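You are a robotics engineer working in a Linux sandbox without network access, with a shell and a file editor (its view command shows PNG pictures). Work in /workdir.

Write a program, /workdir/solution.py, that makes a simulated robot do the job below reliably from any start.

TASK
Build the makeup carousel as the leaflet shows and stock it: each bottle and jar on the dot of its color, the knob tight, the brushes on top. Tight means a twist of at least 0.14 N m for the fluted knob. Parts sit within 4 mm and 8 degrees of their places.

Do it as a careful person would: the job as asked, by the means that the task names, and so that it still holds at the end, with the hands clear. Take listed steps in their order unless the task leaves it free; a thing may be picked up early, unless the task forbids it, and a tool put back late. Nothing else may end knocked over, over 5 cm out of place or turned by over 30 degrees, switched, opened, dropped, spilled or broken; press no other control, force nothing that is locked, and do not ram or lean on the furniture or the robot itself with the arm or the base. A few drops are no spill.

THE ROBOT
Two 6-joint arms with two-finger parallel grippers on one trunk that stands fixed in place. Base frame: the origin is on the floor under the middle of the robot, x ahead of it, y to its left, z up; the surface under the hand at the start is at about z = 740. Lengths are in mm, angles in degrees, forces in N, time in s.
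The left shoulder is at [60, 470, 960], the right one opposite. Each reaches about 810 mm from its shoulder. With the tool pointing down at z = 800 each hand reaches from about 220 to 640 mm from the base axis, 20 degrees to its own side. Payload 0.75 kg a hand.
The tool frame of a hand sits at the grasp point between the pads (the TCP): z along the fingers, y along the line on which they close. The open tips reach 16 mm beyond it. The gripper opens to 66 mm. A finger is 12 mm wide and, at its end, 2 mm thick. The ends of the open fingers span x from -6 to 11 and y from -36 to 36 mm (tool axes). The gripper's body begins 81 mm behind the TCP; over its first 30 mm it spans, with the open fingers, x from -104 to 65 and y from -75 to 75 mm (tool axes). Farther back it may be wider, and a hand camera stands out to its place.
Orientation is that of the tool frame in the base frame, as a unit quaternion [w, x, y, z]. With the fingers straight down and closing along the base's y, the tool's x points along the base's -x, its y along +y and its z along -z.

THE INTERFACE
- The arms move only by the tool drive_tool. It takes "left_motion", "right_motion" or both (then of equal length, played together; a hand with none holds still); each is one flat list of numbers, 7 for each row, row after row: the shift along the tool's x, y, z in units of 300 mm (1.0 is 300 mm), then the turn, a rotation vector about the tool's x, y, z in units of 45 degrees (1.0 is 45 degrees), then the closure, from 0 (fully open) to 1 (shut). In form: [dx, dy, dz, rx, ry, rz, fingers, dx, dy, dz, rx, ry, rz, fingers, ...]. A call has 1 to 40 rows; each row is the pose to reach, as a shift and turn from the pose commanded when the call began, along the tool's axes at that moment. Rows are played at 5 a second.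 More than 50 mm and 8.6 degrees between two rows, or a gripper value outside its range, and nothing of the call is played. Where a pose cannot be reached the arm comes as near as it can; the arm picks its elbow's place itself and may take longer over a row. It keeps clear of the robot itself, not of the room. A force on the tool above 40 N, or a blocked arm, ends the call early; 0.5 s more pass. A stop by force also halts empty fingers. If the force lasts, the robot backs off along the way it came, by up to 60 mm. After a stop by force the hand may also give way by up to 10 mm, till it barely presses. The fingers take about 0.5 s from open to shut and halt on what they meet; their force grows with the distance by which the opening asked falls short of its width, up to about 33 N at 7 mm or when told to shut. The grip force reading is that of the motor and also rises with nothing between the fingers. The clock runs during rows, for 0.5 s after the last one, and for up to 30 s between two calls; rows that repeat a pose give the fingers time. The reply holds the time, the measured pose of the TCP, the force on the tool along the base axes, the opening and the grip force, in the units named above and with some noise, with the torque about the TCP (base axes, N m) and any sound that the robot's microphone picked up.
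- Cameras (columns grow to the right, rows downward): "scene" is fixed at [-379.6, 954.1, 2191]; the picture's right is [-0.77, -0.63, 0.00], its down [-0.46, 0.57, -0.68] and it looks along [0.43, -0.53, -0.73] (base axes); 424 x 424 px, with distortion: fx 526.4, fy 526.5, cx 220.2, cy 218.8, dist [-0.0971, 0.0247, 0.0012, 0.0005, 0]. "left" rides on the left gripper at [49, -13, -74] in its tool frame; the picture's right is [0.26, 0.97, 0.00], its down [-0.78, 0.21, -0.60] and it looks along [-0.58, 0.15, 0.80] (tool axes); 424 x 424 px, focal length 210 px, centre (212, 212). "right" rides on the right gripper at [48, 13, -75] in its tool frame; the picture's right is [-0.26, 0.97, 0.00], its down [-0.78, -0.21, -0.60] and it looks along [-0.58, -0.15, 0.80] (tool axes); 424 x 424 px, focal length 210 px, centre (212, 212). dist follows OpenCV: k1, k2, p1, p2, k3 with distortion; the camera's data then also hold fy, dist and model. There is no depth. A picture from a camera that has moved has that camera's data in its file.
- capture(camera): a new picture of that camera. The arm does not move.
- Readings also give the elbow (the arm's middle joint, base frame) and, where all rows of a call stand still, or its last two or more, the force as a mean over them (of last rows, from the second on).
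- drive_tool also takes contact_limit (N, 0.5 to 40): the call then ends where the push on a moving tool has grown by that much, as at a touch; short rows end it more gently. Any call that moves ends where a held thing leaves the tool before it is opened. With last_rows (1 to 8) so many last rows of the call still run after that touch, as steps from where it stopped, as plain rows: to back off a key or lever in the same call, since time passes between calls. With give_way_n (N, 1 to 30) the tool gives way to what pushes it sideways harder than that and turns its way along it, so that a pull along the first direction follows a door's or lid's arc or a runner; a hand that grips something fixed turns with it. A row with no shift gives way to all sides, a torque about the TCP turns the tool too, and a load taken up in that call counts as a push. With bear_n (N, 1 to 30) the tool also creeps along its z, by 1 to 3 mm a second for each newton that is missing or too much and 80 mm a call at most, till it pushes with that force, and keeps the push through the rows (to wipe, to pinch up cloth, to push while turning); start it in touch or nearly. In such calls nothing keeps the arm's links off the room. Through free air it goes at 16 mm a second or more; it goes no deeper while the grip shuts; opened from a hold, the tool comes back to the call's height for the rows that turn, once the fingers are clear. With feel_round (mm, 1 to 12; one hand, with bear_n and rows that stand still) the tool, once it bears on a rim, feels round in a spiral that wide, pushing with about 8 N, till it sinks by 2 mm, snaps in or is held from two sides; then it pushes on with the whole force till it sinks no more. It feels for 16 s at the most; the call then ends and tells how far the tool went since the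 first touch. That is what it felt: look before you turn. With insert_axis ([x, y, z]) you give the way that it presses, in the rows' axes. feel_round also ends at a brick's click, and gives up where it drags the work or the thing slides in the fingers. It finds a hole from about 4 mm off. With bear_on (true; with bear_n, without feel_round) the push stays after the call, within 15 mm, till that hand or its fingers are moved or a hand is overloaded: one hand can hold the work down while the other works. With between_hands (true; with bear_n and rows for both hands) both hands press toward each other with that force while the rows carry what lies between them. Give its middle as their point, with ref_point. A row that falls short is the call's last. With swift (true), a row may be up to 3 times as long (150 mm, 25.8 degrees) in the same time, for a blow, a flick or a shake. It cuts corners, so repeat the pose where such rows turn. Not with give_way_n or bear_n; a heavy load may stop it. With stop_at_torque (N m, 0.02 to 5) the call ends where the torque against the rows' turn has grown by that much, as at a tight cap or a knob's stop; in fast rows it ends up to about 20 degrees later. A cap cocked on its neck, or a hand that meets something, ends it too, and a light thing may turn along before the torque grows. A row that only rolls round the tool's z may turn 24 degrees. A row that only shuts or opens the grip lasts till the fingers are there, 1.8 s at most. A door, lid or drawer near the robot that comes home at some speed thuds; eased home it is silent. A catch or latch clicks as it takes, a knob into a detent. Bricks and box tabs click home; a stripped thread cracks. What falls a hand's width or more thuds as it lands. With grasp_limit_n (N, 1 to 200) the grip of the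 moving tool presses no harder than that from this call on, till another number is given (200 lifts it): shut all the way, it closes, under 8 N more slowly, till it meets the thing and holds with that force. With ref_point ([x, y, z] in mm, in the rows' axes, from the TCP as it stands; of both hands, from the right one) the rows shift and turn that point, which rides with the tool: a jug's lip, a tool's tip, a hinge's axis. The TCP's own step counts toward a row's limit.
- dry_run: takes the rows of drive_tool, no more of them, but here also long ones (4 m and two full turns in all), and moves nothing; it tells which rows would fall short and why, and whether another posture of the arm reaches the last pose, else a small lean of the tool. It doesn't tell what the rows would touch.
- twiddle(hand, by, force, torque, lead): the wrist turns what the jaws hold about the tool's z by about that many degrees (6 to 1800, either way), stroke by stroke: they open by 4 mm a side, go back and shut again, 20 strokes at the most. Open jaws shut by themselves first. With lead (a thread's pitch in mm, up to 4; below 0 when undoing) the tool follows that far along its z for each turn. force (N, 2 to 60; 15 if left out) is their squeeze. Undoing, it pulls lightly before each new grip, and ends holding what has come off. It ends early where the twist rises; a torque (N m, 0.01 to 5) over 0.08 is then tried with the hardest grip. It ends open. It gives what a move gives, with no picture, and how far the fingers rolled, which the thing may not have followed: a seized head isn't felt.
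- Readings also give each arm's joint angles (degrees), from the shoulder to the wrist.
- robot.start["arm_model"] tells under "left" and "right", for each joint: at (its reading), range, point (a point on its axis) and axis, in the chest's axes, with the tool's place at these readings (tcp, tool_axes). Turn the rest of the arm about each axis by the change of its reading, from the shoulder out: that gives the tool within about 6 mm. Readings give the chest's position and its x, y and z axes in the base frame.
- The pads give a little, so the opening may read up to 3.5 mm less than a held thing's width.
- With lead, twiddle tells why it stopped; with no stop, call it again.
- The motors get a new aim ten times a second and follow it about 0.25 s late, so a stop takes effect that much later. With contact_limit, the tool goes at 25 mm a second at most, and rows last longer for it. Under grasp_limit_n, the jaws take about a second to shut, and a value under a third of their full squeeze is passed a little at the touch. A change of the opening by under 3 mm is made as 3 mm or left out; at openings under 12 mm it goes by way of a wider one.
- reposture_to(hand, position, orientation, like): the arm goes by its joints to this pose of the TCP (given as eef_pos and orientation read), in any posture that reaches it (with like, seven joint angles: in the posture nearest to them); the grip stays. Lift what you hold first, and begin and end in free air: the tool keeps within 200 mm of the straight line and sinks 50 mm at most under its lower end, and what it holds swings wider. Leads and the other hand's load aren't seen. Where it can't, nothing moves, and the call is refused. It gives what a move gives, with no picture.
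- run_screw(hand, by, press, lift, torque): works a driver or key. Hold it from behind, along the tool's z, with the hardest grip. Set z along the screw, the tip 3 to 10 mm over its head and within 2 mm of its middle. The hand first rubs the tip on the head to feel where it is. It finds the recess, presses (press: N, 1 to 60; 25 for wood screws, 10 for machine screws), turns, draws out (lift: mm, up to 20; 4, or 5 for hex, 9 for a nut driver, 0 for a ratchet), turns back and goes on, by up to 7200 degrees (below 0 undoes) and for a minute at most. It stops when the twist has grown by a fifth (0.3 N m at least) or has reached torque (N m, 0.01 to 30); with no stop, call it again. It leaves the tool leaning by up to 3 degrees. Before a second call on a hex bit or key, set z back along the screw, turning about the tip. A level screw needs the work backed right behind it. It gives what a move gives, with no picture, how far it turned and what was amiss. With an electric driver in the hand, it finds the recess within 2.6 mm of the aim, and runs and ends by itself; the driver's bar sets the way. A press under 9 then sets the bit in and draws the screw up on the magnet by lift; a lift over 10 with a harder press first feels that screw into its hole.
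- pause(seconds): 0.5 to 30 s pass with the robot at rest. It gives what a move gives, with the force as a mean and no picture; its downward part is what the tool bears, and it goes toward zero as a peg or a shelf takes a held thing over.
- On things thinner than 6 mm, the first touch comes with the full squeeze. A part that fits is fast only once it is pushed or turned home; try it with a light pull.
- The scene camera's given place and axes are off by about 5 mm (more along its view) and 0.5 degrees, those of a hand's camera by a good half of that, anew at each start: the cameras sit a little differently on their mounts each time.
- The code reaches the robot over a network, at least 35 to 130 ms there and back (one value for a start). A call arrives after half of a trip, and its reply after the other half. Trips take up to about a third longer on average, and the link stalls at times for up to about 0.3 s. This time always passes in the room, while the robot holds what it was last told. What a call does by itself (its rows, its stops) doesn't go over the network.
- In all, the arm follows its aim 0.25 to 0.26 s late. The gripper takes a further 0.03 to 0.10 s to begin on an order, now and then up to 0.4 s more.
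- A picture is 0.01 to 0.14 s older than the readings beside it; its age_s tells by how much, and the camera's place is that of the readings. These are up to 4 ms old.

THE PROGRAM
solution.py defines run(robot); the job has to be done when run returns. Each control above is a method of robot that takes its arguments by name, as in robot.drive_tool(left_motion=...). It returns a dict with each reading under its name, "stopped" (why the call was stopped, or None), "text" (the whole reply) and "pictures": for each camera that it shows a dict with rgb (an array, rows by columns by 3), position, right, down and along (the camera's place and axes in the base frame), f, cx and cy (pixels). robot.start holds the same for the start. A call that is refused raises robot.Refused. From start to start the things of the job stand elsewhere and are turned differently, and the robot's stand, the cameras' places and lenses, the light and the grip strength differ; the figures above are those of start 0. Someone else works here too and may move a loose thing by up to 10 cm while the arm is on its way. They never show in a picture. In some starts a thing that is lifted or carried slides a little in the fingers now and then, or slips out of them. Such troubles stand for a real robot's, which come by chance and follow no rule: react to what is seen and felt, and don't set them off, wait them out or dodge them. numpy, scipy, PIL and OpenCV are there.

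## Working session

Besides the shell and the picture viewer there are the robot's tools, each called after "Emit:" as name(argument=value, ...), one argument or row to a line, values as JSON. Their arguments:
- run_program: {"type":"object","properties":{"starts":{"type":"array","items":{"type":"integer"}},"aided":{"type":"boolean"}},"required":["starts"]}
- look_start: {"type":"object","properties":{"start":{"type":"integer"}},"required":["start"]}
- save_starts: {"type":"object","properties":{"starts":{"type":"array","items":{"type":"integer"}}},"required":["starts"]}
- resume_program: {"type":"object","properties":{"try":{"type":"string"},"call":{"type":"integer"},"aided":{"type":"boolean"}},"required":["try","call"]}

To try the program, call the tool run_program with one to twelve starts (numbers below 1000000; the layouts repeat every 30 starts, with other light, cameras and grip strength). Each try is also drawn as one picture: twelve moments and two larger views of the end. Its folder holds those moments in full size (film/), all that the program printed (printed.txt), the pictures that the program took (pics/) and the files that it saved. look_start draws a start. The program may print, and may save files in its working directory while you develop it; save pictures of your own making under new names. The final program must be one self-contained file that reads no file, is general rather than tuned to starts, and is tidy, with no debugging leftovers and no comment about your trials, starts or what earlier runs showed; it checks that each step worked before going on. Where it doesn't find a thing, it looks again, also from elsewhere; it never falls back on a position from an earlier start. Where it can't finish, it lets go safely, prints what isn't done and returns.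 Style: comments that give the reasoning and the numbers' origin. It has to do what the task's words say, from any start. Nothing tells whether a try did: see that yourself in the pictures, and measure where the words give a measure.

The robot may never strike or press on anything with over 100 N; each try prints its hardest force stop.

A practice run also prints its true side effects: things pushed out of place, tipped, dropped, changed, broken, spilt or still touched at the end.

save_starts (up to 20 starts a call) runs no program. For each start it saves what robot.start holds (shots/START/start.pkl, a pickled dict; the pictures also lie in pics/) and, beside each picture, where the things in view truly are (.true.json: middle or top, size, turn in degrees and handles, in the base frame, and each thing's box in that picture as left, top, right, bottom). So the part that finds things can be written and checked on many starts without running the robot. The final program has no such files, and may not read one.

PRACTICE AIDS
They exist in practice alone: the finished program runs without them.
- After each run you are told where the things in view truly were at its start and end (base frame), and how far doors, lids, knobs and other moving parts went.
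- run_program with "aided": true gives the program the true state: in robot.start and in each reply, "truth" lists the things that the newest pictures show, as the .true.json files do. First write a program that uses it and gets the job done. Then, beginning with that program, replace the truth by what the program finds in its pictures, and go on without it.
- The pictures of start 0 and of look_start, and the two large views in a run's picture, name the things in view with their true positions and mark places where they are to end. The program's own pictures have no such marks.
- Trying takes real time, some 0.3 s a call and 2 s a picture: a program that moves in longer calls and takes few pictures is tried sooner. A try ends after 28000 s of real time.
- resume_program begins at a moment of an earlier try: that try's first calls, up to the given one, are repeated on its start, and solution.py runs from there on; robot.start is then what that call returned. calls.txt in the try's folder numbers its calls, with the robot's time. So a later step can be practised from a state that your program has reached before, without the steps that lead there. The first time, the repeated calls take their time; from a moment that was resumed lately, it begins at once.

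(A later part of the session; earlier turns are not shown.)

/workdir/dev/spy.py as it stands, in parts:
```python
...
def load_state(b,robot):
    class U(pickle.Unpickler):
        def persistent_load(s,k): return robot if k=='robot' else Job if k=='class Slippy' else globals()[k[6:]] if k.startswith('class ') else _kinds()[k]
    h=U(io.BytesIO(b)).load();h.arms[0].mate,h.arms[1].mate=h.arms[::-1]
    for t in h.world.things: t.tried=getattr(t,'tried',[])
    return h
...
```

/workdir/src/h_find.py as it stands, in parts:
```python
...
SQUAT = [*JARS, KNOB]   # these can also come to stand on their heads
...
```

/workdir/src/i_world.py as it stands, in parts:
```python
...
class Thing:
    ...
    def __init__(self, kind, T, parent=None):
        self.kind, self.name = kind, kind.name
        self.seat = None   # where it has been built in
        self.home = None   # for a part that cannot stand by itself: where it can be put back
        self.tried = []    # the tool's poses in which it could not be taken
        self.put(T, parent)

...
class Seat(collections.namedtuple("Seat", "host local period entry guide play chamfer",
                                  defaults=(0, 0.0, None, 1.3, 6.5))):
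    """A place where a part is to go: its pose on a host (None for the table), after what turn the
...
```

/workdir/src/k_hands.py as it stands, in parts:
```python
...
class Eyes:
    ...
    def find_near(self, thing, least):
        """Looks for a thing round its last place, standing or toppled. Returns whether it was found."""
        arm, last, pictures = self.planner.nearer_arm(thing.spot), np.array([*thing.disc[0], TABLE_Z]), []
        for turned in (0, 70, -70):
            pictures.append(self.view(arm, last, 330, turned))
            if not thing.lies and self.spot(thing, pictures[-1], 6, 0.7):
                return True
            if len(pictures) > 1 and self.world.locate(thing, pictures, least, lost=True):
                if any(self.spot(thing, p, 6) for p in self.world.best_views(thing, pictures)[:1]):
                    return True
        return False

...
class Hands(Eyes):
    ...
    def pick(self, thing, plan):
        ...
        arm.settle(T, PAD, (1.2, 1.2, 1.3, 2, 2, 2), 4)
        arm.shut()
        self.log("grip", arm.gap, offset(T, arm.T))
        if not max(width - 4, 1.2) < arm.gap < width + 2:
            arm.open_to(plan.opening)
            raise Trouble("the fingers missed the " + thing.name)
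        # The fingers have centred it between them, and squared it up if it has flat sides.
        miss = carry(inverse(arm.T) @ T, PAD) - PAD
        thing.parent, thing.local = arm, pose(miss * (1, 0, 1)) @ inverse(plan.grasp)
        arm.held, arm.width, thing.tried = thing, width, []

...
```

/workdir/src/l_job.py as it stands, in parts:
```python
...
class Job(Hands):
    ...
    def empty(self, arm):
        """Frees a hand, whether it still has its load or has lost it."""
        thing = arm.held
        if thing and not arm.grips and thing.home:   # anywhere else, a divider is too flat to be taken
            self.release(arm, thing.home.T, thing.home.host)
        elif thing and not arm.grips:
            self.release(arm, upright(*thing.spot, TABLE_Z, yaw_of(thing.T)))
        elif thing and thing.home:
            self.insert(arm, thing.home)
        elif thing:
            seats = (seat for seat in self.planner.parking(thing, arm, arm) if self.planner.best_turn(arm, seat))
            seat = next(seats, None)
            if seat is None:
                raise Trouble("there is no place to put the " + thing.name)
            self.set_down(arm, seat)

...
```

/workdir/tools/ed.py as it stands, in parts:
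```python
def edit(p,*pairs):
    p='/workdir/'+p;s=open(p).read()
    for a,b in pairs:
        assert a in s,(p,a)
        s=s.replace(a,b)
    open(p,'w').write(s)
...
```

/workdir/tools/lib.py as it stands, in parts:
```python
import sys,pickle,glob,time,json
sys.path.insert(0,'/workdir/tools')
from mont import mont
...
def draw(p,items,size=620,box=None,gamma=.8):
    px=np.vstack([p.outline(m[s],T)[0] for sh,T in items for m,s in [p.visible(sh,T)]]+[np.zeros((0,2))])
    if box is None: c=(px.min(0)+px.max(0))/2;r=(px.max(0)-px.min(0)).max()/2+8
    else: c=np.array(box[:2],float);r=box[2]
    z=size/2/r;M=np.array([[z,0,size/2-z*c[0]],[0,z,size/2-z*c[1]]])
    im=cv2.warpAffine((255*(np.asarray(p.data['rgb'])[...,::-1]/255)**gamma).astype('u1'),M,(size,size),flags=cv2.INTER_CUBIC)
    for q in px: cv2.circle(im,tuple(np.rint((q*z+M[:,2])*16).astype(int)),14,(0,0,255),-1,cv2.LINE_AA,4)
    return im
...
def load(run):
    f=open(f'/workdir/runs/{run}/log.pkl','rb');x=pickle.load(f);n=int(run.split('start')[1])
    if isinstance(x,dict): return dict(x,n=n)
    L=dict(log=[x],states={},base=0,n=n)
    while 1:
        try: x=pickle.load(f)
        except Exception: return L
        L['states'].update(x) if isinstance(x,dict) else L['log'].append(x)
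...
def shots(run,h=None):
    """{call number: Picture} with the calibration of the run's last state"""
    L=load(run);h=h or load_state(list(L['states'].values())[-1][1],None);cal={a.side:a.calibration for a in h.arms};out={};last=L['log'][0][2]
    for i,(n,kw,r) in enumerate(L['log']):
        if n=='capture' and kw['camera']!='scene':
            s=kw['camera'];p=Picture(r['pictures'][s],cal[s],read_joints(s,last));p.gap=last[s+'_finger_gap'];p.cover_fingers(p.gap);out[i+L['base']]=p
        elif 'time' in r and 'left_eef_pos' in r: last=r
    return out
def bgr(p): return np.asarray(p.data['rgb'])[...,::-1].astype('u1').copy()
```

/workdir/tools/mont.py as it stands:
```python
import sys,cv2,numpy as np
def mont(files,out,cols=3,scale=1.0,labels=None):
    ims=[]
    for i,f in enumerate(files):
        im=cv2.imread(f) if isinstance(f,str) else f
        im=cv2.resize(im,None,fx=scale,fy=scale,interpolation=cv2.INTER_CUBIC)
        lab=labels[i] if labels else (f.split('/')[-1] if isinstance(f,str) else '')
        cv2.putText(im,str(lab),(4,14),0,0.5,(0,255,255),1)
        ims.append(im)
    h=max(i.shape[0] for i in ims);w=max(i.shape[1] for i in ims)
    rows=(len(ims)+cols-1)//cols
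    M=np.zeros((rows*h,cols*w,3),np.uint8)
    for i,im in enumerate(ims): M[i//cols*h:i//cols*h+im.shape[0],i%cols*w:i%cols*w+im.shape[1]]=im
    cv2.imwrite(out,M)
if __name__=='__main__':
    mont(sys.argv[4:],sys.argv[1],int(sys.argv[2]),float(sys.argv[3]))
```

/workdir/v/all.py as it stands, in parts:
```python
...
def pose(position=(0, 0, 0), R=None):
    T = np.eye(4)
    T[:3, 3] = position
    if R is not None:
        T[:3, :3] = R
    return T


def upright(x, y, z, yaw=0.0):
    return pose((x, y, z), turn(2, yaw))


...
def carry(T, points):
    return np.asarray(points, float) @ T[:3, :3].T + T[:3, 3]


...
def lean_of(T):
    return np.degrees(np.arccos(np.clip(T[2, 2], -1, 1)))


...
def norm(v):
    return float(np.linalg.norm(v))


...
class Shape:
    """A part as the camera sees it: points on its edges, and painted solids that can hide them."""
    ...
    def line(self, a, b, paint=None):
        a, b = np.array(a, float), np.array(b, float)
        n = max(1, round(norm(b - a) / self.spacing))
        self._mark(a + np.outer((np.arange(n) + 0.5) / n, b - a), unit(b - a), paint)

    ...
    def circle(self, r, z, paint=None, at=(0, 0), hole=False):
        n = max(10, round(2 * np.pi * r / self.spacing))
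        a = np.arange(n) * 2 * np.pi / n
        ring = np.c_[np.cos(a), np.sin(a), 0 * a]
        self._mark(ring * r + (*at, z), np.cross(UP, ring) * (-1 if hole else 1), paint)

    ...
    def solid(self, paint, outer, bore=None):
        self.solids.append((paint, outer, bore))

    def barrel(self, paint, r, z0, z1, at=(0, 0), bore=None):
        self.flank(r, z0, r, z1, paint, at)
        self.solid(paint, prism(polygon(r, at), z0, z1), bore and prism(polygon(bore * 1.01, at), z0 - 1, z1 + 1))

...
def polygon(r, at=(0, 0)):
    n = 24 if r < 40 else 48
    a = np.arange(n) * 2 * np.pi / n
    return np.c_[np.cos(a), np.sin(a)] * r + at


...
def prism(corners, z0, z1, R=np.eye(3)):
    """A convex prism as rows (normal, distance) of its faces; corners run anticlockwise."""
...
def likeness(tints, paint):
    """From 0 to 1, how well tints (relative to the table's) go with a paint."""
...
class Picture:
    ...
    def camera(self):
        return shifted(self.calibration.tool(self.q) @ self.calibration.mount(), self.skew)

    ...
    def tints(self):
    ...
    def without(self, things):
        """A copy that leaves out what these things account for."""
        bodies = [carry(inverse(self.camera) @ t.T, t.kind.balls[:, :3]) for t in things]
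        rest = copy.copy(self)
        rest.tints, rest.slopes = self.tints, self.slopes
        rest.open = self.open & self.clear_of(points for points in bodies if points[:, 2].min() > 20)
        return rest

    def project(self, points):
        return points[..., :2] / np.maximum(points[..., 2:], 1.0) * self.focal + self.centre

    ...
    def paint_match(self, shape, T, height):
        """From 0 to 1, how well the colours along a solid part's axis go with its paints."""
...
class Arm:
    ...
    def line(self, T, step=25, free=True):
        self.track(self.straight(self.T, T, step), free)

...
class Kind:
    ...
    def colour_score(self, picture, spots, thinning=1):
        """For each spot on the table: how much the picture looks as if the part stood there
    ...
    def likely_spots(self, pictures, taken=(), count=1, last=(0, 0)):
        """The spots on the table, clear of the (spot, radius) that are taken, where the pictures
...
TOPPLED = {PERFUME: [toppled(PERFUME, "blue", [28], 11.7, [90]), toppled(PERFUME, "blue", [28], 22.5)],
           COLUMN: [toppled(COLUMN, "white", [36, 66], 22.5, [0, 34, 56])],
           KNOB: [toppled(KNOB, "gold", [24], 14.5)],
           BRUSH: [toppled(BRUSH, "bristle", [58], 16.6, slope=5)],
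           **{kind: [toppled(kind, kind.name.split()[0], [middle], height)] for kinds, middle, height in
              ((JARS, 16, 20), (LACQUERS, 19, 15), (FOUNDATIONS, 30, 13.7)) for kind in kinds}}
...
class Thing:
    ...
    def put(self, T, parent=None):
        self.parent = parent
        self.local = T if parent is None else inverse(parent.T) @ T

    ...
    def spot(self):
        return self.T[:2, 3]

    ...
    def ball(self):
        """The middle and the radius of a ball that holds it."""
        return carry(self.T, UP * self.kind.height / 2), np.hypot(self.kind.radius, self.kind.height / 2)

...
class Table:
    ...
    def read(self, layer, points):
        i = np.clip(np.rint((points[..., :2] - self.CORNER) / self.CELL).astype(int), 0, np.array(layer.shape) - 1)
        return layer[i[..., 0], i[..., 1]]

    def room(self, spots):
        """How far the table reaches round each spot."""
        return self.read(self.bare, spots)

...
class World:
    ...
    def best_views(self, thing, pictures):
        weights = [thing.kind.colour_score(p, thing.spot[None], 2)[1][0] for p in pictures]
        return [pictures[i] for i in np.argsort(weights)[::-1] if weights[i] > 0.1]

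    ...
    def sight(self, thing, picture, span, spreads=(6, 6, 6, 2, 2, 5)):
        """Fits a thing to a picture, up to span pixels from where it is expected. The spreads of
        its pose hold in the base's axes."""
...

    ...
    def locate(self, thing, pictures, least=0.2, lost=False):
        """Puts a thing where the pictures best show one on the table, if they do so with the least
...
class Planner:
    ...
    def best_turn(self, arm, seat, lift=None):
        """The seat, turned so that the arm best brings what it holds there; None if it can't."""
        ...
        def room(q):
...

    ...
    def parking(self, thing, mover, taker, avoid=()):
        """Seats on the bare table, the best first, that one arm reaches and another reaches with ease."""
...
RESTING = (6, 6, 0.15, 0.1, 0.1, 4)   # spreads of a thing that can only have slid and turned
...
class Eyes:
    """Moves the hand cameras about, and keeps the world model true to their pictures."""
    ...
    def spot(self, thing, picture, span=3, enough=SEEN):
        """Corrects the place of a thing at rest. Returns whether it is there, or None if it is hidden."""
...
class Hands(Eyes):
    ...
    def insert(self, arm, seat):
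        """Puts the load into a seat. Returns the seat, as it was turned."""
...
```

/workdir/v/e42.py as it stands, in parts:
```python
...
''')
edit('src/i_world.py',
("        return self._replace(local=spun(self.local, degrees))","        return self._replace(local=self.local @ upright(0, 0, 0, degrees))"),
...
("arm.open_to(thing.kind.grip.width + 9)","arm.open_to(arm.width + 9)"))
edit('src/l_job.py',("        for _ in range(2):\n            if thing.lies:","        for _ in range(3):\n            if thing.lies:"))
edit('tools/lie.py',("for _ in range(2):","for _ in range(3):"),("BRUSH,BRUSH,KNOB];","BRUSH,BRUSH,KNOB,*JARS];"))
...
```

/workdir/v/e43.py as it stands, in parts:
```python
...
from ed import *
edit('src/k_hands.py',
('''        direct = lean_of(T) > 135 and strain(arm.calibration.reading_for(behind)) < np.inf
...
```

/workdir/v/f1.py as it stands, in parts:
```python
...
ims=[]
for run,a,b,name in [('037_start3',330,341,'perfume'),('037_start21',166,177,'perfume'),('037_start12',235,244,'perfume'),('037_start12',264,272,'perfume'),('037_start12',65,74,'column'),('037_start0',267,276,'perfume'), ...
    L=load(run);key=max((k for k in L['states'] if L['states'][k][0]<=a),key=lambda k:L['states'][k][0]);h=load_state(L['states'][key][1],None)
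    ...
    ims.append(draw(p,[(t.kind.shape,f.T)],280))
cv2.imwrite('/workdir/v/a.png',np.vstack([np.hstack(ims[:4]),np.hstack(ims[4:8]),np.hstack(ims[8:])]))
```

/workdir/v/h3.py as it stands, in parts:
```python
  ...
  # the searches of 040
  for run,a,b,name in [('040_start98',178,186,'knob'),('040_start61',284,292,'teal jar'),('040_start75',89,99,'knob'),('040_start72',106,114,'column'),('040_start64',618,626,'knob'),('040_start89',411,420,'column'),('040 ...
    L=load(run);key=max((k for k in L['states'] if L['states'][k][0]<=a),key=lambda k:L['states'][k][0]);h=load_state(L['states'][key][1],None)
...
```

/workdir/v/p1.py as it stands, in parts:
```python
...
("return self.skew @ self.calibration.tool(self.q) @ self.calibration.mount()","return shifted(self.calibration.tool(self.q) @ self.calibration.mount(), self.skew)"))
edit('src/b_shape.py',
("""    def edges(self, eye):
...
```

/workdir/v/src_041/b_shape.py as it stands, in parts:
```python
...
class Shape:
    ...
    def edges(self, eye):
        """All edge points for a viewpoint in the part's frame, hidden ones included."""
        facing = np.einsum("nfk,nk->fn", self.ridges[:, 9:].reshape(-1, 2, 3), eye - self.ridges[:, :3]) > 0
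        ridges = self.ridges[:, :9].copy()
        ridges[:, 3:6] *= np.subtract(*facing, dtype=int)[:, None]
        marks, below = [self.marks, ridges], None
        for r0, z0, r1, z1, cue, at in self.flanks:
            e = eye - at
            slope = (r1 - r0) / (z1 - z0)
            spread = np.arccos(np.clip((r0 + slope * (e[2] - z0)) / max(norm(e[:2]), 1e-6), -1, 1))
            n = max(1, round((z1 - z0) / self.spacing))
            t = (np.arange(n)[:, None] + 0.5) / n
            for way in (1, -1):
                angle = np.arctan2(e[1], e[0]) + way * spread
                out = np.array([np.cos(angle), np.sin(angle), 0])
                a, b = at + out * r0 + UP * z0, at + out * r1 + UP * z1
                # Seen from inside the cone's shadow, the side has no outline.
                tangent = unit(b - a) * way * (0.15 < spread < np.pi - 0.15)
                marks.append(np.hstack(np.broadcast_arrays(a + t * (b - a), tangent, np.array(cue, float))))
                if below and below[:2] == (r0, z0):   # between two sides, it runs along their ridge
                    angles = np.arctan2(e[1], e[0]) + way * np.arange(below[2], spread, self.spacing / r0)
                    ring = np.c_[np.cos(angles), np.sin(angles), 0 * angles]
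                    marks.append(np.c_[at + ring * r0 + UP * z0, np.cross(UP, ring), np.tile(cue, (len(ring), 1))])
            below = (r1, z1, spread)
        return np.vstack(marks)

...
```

```bash
cd /workdir; cat > v/f2.py <<'EOF'
import sys;sys.path.insert(0,'/workdir/tools')
from lib import *
Eyes.log=lambda s,*a:None
ims=[]
cases=[('040_start61',283,'teal jar'),('040_start61',336,'teal jar'),('040_start64',617,'knob'),('040_start64',656,'knob'),('040_start75',88,'knob'),('040_start75',145,'knob'),('040_start75',323,'yellow jar'),('040_start88',72,'teal jar'),('040_start98',177,'knob'),('041_start61',269,'teal jar'),('041_start64',208,'yellow jar'),('041_start75',84,'knob'),('041_start75',94,'knob'),('041_start75',128,'knob'),('041_start88',269,'teal jar'),('041_start88',334,'teal jar'),('041_start98',158,'knob'),('037_start21',115,'knob'),('037_start0',64,'knob')]
last=None
for run,a,name in cases:
    if run!=last: L=load(run);last=run
    key=max((k for k in L['states'] if L['states'][k][0]<=a),key=lambda k:L['states'][k][0]);h=load_state(L['states'][key][1],None)
    S=shots(run,h);ids=[i for i in sorted(S) if a<i][:2];P=[S[i] for i in ids];t=[t for t in h.world.things if t.name==name][0];t.put(upright(*t.spot,740))
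    tr=[x for i in ids for x in L['log'][i][2].get('truth') or [] if name.split()[-1] in x['name'] and (name=='knob' or name.split()[0] in x['name'] or 1)]
    t0=time.time();ok=h.world.locate(t,P,.3,True)
    tr=min(tr,key=lambda x:norm(np.subtract(x['centre'][:2],t.ball[0][:2])),default={})
    p=(h.world.best_views(t,P) or P)[0];f=h.world.sight(t,p,6,RESTING)
    print(run,a,name,ok,t.ball[0].round(),round(lean_of(t.T)),[round(h.world.sight(t,p,6,RESTING).match,2) for p in P],round(p.paint_match(t.kind.shape,f.T,t.kind.height),2),round(time.time()-t0),{k:v for k,v in tr.items() if k not in('box','handles','size')},flush=True)
    ims.append(draw(p,[(t.kind.shape,f.T)],220))
ims+=[ims[0]*0]*(20-len(ims))
cv2.imwrite('/workdir/v/a.png',np.vstack([np.hstack(ims[i:i+5]) for i in range(0,20,5)]))
EOF
python3 v/f2.py 2>&1 | cut -c1-220
```

```text
040_start61 283 teal jar False [232. 244. 760.] 0 [0.0, 0.0] 0.5 0 {'name': 'balm jar', 'centre': [242.0, 234.0, 760.0], 'yaw': -63.0, 'tilt': 0, 'foot_top_z': [740.0, 780.0]}
Traceback (most recent call last):
  File "/workdir/v/f2.py", line 16, in <module>
    ims.append(draw(p,[(t.kind.shape,f.T)],220))
               ~~~~^^^^^^^^^^^^^^^^^^^^^^^^^^^^
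  File "/workdir/tools/lib.py", line 9, in draw
    if box is None: c=(px.min(0)+px.max(0))/2;r=(px.max(0)-px.min(0)).max()/2+8
                       ~~~~~~^^^
ValueError: zero-size array to reduction operation minimum which has no identity
```

View /workdir/v/a.png

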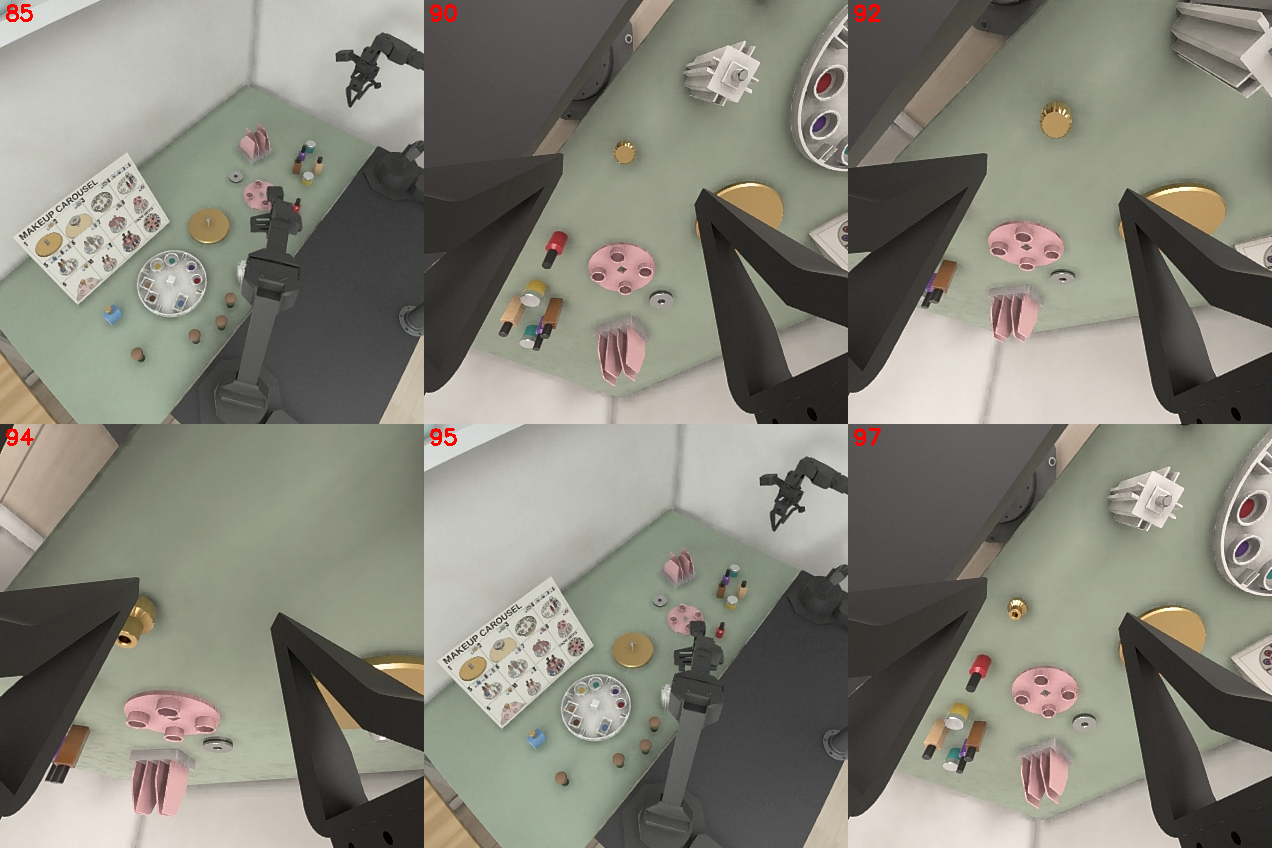

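```bash
cd /workdir; python3 - <<'EOF'
import re
s=open('v/f2.py').read()
s=s.replace("t.put(upright(*t.spot,740))","c=P[0].camera;d=c[:3,:3]@np.array([0,.1,1]);t.put(upright(*(c[:3,3]+d*(740-c[2,3])/d[2])[:2],740))")
s=s.replace("ids=[i for i in sorted(S) if a<i][:2]","ids=[i for i in sorted(S) if a<i and S[i].gap>60][:2]")
s=s.replace("ims.append(draw(p,[(t.kind.shape,f.T)],220))","ims.append(draw(p,[(t.kind.shape,f.T)],220) if f.visible else np.zeros((220,220,3),'u1'))")
open('v/f2.py','w').write(s)
EOF
python3 v/f2.py 2>&1 | cut -c1-220
```

```text
040_start61 283 teal jar False [419.  89. 760.] 0 [0.47, 0.0] 0.94 0 {'name': 'balm jar', 'centre': [300.0, -75.0, 791.0], 'yaw': 67.0, 'tilt': 0, 'foot_top_z': [771.0, 811.0]}
040_start61 336 teal jar True [237. 236. 760.] 0 [0.0, 0.75] 0.98 1 {'name': 'balm jar', 'centre': [242.0, 234.0, 760.0], 'yaw': -63.0, 'tilt': 0, 'foot_top_z': [740.0, 780.0]}
040_start64 617 knob False [481.  70. 758.] 0 [0.76, 0.0] 0.0 0 {}
040_start64 656 knob False [615. 546. 758.] 0 [0.26, 0.22] 0.06 0 {}
040_start75 88 knob False [373. 745. 758.] 0 [0.1, 0.0] 0.07 0 {}
040_start75 145 knob False [661. 583. 758.] 0 [0.58, 0.51] 0.09 0 {}
040_start75 323 yellow jar True [ 324. -330.  760.] 0 [0.86, 0.92] 1.0 3 {'name': 'balm jar', 'centre': [317.0, -336.0, 760.0], 'yaw': 25.0, 'tilt': 0, 'foot_top_z': [740.0, 780.0]}
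040_start88 72 teal jar True [ 308. -151.  760.] 0 [0.73, 0.75] 0.99 0 {'name': 'balm jar', 'centre': [304.0, -154.0, 760.0], 'yaw': -70.0, 'tilt': 0, 'foot_top_z': [740.0, 780.0]}
040_start98 177 knob False [ 495. -605.  758.] 0 [0.08, 0.0] 0.06 0 {}
041_start61 269 teal jar True [235. 236. 760.] 0 [0.78, 0.68] 0.97 0 {'name': 'balm jar', 'centre': [239.0, 232.0, 760.0], 'yaw': -63.0, 'tilt': 0, 'foot_top_z': [740.0, 780.0]}
041_start64 208 yellow jar True [ 323. -281.  760.] 0 [0.91, 0.9] 0.88 2 {'name': 'balm jar', 'centre': [320.0, -284.0, 760.0], 'yaw': -121.0, 'tilt': 0, 'foot_top_z': [740.0, 780.0]}
041_start75 84 knob True [269.  37. 758.] 0 [0.95, 0.92] 0.99 1 {}
041_start75 94 knob True [270. -37. 758.] 180 [0.93, 0.96] 0.5 1 {}
041_start75 128 knob True [259. -41. 758.] 180 [0.91, 0.96] 0.5 2 {}
041_start88 269 teal jar False [ 559. -518.  760.] 0 [0.07, 0.14] 0.02 4 {'name': 'balm jar', 'centre': [432.0, -559.0, 760.0], 'yaw': 100.0, 'tilt': 180, 'foot_top_z': [740.0, 780.0]}
041_start88 334 teal jar False [ 582. -614.  760.] 0 [0.08, 0.1] 0.02 6 {'name': 'balm jar', 'centre': [432.0, -559.0, 760.0], 'yaw': 100.0, 'tilt': 180, 'foot_top_z': [740.0, 780.0]}
041_start98 158 knob True [361.  -9. 758.] 0 [0.86, 0.87] 1.0 1 {}
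037_start21 115 knob True [342. -35. 754.] 90 [0.92, 0.0] 0.72 2 {}
037_start0 64 knob True [442. -52. 754.] 90 [0.81, 0.49] 0.7 2 {}
```

View /workdir/v/a.png

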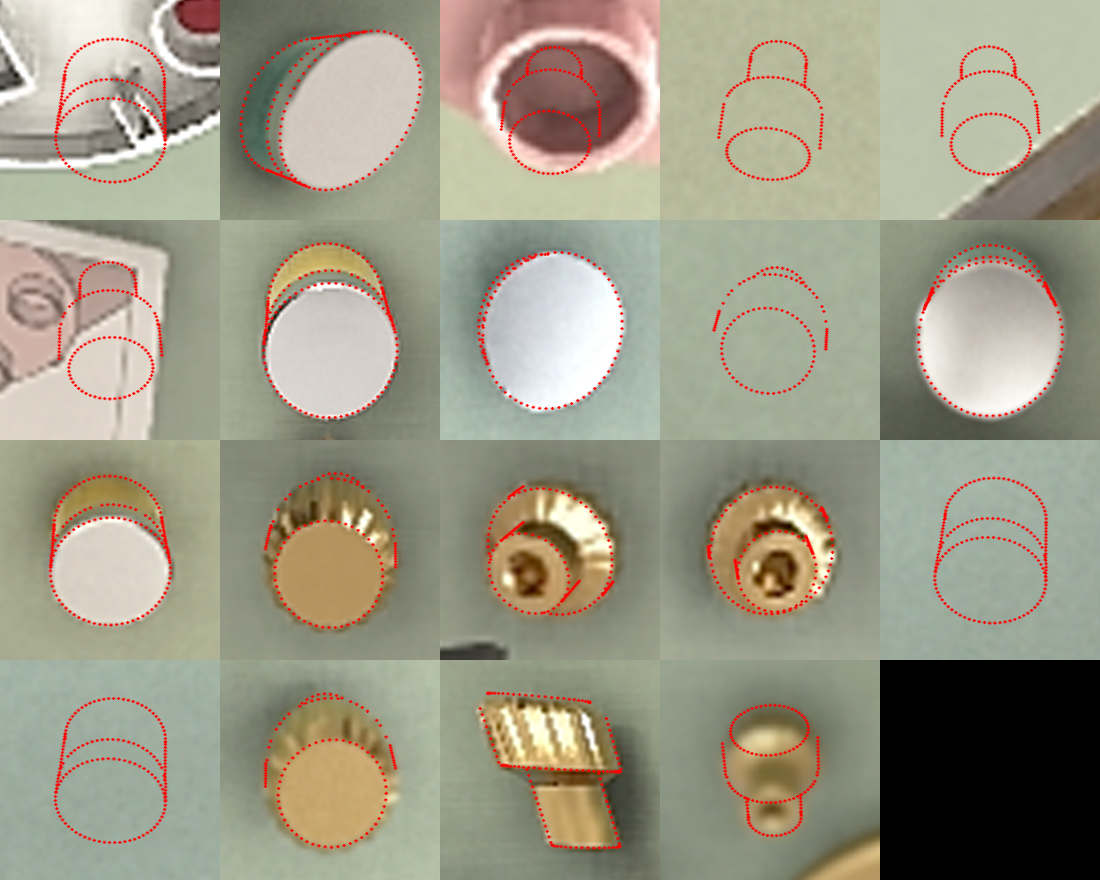

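```bash
cd /workdir; cat > v/f3.py <<'EOF'
import sys;sys.path.insert(0,'/workdir/tools')
from lib import *
Eyes.log=lambda s,*a:None
run,a,name='041_start88',269,'teal jar'
L=load(run);key=max((k for k in L['states'] if L['states'][k][0]<=a),key=lambda k:L['states'][k][0]);h=load_state(L['states'][key][1],None)
S=shots(run,h);ids=[i for i in sorted(S) if a<i and S[i].gap>60][:3];P=[S[i] for i in ids];w=h.world;t=[t for t in w.things if t.name==name][0];print(ids,t.spot)
at=np.array([432.,-559]);print('room',w.table.room(at),[(x.name,x.spot.round()) for x in w.things if norm(x.spot-at)<130])
Q=[p.without([x for x in w.things if x is not t]) for p in P]
f,rests=TOPPLED[t.kind][0]
print(f.likely_spots(Q[:2],[],5,t.spot));print([f.colour_score(q,at[None]) for q in Q])
t.put(upright(*at,740)@rests[-1]);ims=[]
for p in Q:
    fit=w.sight(t,p,12);print(round(fit.match,2),round(fit.visible,2),p.paint_match(t.kind.shape,fit.T,40),(p.camera@fit.T)[:3,3])
    ims.append(np.vstack([bgr(p),draw(p,[(t.kind.shape,fit.T)],424)]))
    u,v=np.rint(p.project(carry(fit.T,(0,0,0)))).astype(int);print(p.tints[v,u],likeness(p.tints[v,u],'teal'))
cv2.imwrite('/workdir/v/a.png',np.hstack(ims))
EOF
python3 v/f3.py
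```

```text
[275, 277, 280] [ 415.08 -456.64]
room 150.0 [('teal jar', array([ 415., -457.])), ('brown foundation', array([ 388., -561.]))]
[(np.float64(0.6659951023592591), array([ 438.8, -554.4])), (np.float64(0.5401801067432196), array([ 422.6, -552.6])), (np.float64(0.5236163357872007), array([ 451.4, -556.2])), (np.float64(0.5179196340281982), array([ 442.4, -572.4])), (np.float64(0.2099165509817725), array([ 341.6, -351. ])), (np.float64(0.17562293302560067), array([ 411.48, -456.64]))]
[(array([0.64]), array([1.02])), (array([0.54]), array([1.21])), (array([0.66]), array([0.99]))]
0.59 0.73 0.6804758233852042 [ 439.64 -558.3   779.43]
[-0.66  0.09 -0.15] 0.6771171704197431
0.56 0.67 0.5524746738436817 [ 433.13 -554.83  787.46]
[-0.74  0.09 -0.18] 0.5437435343456269
0.54 0.73 0.6935200788864437 [ 437.59 -559.83  782.41]
[-0.66  0.09 -0.16] 0.6841433469596306
```

View /workdir/v/a.png

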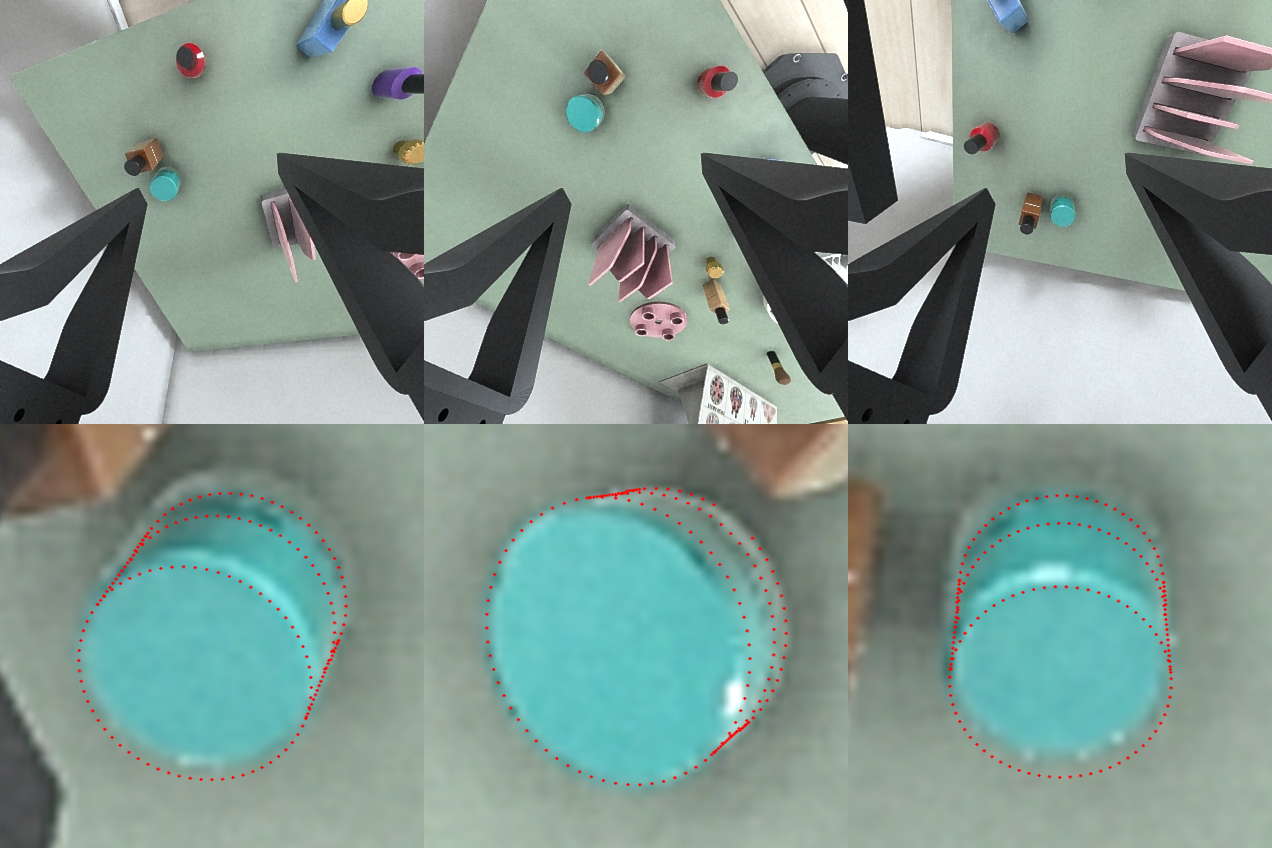

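```bash
cd /workdir; cat > v/f4.py <<'EOF'
import sys;sys.path.insert(0,'/workdir/tools')
from lib import *
Eyes.log=lambda s,*a:None
run,a,name='041_start88',269,'teal jar'
L=load(run);key=max((k for k in L['states'] if L['states'][k][0]<=a),key=lambda k:L['states'][k][0]);h=load_state(L['states'][key][1],None)
S=shots(run,h);w=h.world;t=[t for t in w.things if t.name==name][0]
at=np.array([436.,-557]);t.put(upright(*at,740)@TOPPLED[t.kind][0][1][-1])
P=w.best_views(t,[S[i] for i in sorted(S) if a<i<470 and S[i].gap>60]);P=P[:14]
def shape(r,z,keep,paint='teal'):
    s=Shape();s.barrel(paint,19.9,3,28.5)
    if keep: s.circle(19.9,3,paint)
    s.circle(r,z,paint);s.solid(paint,prism(polygon(r),z,3))
    s.circle(19.8,28.5);s.barrel(None,20.1,28.5,39.5);s.solid("steel",prism(polygon(20.1),39.5,40));s.circle(20.1,40)
    return s
print('old',np.mean([w.sight(t,p,6,RESTING).match for p in P]))
for keep in(1,0):
  for r,z in[(17,0),(17.5,0),(18,0),(18.5,0),(19,0),(18,1),(18.5,1),(19,1),(19.5,1)]:
    t.kind.shape=shape(r,z,keep);print(keep,r,z,np.round(np.mean([w.sight(t,p,6,RESTING).match for p in P]),2))
t.kind.shape=shape(18.3,0,1)
cv2.imwrite('/workdir/v/a.png',np.vstack([np.hstack([draw(p,[(t.kind.shape,w.sight(t,p,6,RESTING).T)],300) for p in P[k:k+4]]) for k in(0,4)]))
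EOF
python3 v/f4.py
```

```text
old 0.4753487620103473
1 17 0 0.36
1 17.5 0 0.36
1 18 0 0.36
1 18.5 0 0.37
1 19 0 0.37
1 18 1 0.36
1 18.5 1 0.36
1 19 1 0.36
1 19.5 1 0.37
0 17 0 0.49
0 17.5 0 0.5
0 18 0 0.48
0 18.5 0 0.49
0 19 0 0.46
0 18 1 0.49
0 18.5 1 0.47
0 19 1 0.48
0 19.5 1 0.49
```

View /workdir/v/a.png

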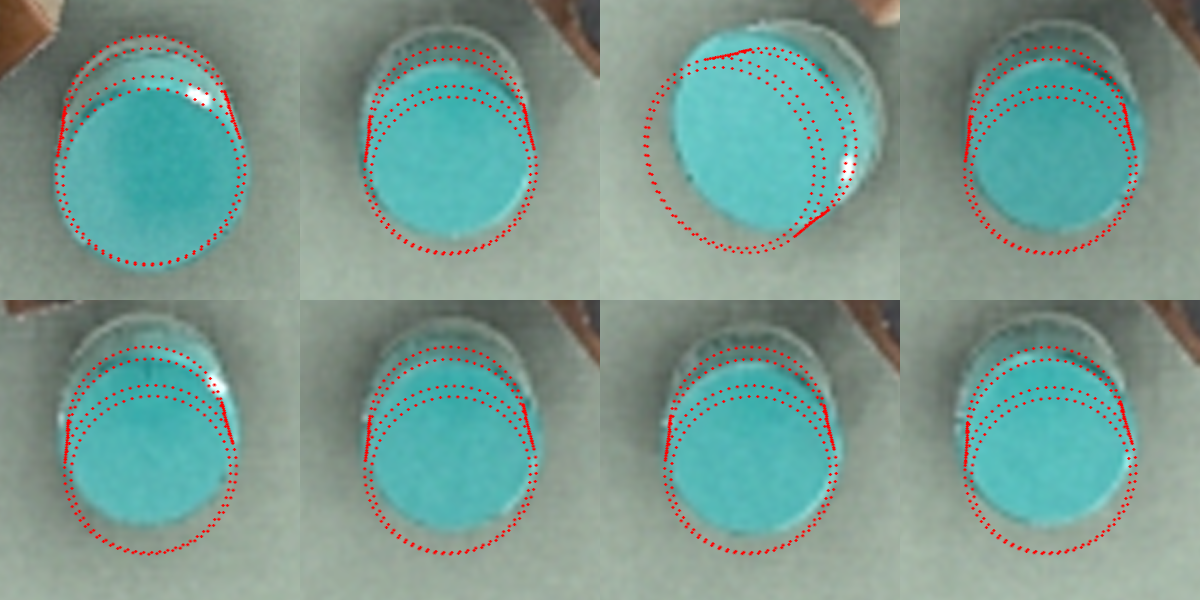

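```bash
cd /workdir; python3 - <<'EOF'
import sys;sys.path.insert(0,'/workdir/tools')
from ed import *
edit('src/b_shape.py',('''        marks, below = [self.marks, ridges], None
''','''        marks, below = [self.marks.copy(), ridges], None
        # Seen from below, a level edge has its inner side on the other hand.
        marks[0][(self.marks[:, 2] > eye[2]) & (self.marks[:, 5] == 0), 3:6] *= -1
'''))
EOF
python3 v/f4.py; grep -n "def fingers_shape" -A10 src/c_parts.py
```

```text
old 0.8960121473895801
1 17 0 0.71
1 17.5 0 0.73
1 18 0 0.8
1 18.5 0 0.85
1 19 0 0.89
1 18 1 0.77
1 18.5 1 0.84
1 19 1 0.88
1 19.5 1 0.89
0 17 0 0.67
0 17.5 0 0.71
0 18 0 0.77
0 18.5 0 0.85
0 19 0 0.89
0 18 1 0.75
0 18.5 1 0.84
0 19 1 0.87
0 19.5 1 0.89
178:def fingers_shape(gap):
179-    """The edges with which the open fingers stand out against the room."""
180-    s = Shape(1.47)
181-    for way, c in zip((1, -1), fingers(gap)):
182-        run = [c[2] + 0.38 * (c[6] - c[2]), c[2], c[0], c[1], c[1] + 0.8 * (c[5] - c[1])][::way]
183-        for a, b in zip(run, run[1:]):
184-            if norm(a - b) > 5:
185-                s.line(a, b, "black")
186-    return s
187-
188-
```

View /workdir/v/a.png

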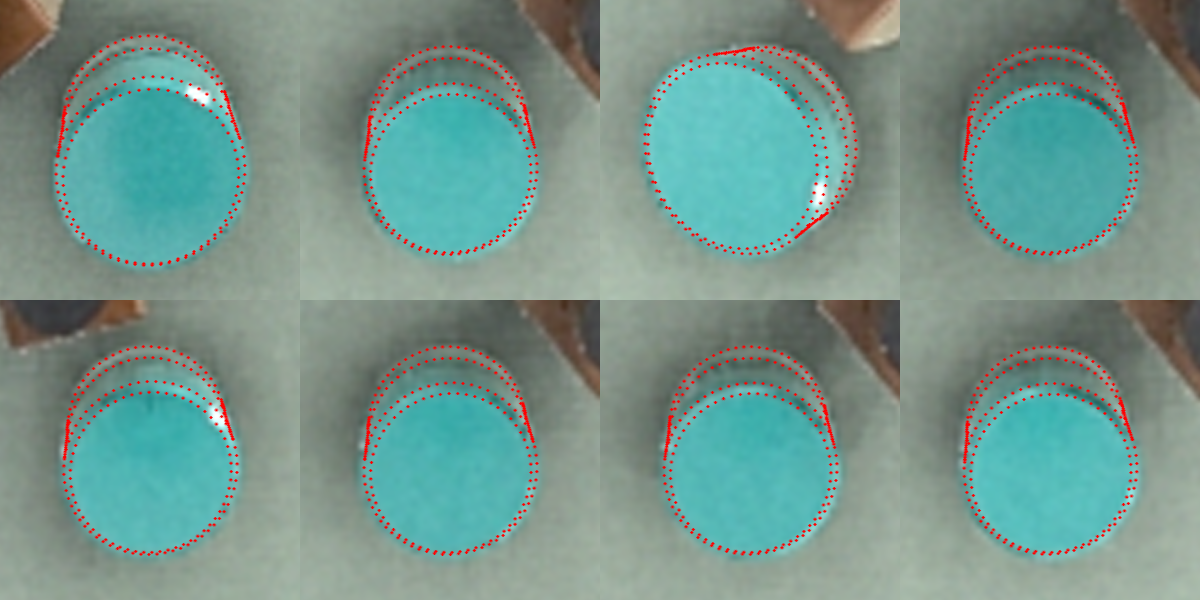

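```bash
cd /workdir; python3 - <<'EOF'
import sys;sys.path.insert(0,'/workdir/tools')
from ed import *
edit('src/c_parts.py',('''            if norm(a - b) > 5:
                s.line(a, b, "black")
''','''            if norm(a - b) > 5:   # in the tool's frame, the camera sees the level tip from below
                s.line(*((b, a) if a[2] == b[2] else (a, b)), "black")
'''))
edit('src/k_hands.py',('''            if not thing.lies and self.spot(thing, pictures[-1], 6, 0.7):''','''            # By its outline alone, a squat thing on its head would pass for one that stands.
            if not thing.lies and thing.kind not in SQUAT and self.spot(thing, pictures[-1], 6, 0.7):'''),
('''        thing.parent, thing.local = arm, pose(miss''','''        thing.origin = None if thing.parent else Seat(None, thing.T, 360)
        thing.parent, thing.local = arm, pose(miss'''))
edit('src/i_world.py',("        self.tried = []    #","        self.origin = None   # where on the table it was last taken from\n        self.tried = []    #"))
edit('src/l_job.py',('''            seats = (seat for seat in self.planner.parking(thing, arm, arm) if self.planner.best_turn(arm, seat))
            seat = next(seats, None)
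''','''            seats = self.planner.parking(thing, arm, arm)
            seat = next((seat for seat in seats if self.planner.best_turn(arm, seat)), thing.origin)
'''))
EOF
sed -i "s/cases=\[/cases=[('040_start61',336,'teal jar'),('040_start75',323,'yellow jar'),('040_start88',72,'teal jar'),('041_start61',269,'teal jar'),('041_start64',208,'yellow jar'),('041_start75',84,'knob'),('041_start75',94,'knob'),('041_start75',128,'knob'),('041_start88',269,'teal jar'),('041_start88',334,'teal jar'),('041_start98',158,'knob'),('037_start21',115,'knob'),('037_start0',64,'knob')]\nold=[/" v/f2.py; python3 v/f2.py 2>&1 | cut -c1-150; python3 v/f1.py
```

```text
040_start61 336 teal jar True [237. 236. 760.] 0 [0.0, 0.75] 0.98 1 {'name': 'balm jar', 'centre': [242.0, 234.0, 760.0], 'yaw': -63.0, 'tilt': 0, 'fo
040_start75 323 yellow jar True [ 324. -330.  760.] 0 [0.86, 0.92] 1.0 3 {'name': 'balm jar', 'centre': [317.0, -336.0, 760.0], 'yaw': 25.0, 'tilt': 0
040_start88 72 teal jar True [ 308. -151.  760.] 0 [0.73, 0.75] 0.99 0 {'name': 'balm jar', 'centre': [304.0, -154.0, 760.0], 'yaw': -70.0, 'tilt': 0,
041_start61 269 teal jar True [235. 236. 760.] 0 [0.78, 0.68] 0.97 0 {'name': 'balm jar', 'centre': [239.0, 232.0, 760.0], 'yaw': -63.0, 'tilt': 0, 'f
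041_start64 208 yellow jar True [ 323. -281.  760.] 0 [0.91, 0.9] 0.88 2 {'name': 'balm jar', 'centre': [320.0, -284.0, 760.0], 'yaw': -121.0, 'tilt':
041_start75 84 knob True [269.  37. 758.] 0 [0.95, 0.92] 0.99 2 {}
041_start75 94 knob True [270. -37. 758.] 180 [0.93, 0.96] 0.5 2 {}
041_start75 128 knob True [259. -41. 758.] 180 [0.91, 0.96] 0.5 2 {}
041_start88 269 teal jar True [ 434. -555.  760.] 180 [0.88, 0.89] 0.55 4 {'name': 'balm jar', 'centre': [432.0, -559.0, 760.0], 'yaw': 100.0, 'tilt':
041_start88 334 teal jar True [ 436. -555.  760.] 180 [0.89, 0.93] 0.13 6 {'name': 'balm jar', 'centre': [432.0, -559.0, 760.0], 'yaw': 100.0, 'tilt':
041_start98 158 knob True [361.  -9. 758.] 0 [0.86, 0.87] 1.0 1 {}
037_start21 115 knob True [342. -35. 754.] 90 [0.92, 0.0] 0.72 2 {}
037_start0 64 knob True [442. -52. 754.] 90 [0.81, 0.49] 0.7 2 {}
037_start3 2 True [ 411.5  -472.79  762.5 ] 168 0.98 [0.98, 0.7] 0.96 7
037_start21 2 True [389.89 -86.48 762.5 ] -102 0.88 [0.88, 0.8] 0.81 11
037_start12 2 True [ 385.19 -370.85  751.7 ] 90 0.81 [0.81, 0.66] 0.88 8
037_start12 2 True [ 385.31 -370.52  751.7 ] 90 0.77 [0.96, 0.77] 0.9 12
037_start12 2 True [270.49 -30.9  762.5 ] -41 0.75 [0.68, 0.75] 0.96 8
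037_start0 2 True [ 442.39 -573.69  751.7 ] -37 0.83 [0.83, 0.83] 0.97 13
037_start0 2 True [ 426.52 -416.2   755.  ] -72 0.78 [0.7, 0.78] 0.76 2
037_start21 2 True [342.25 -35.5  754.5 ] 162 0.92 [0.92, 0.0] 0.72 2
037_start21 2 True [ 344.73 -287.57  753.7 ] -132 0.91 [0.91, 0.89] 0.86 5
037_start0 2 True [441.78 -52.07 754.5 ] 140 0.81 [0.81, 0.49] 0.7 2
037_start8 2 True [397.95 145.39 801.  ] 0 0.82 [0.82] 0.91 15
037_start0 2 True [ 229.85 -403.28  781.5 ] 0 0.9 [0.9] 0.56 3
```

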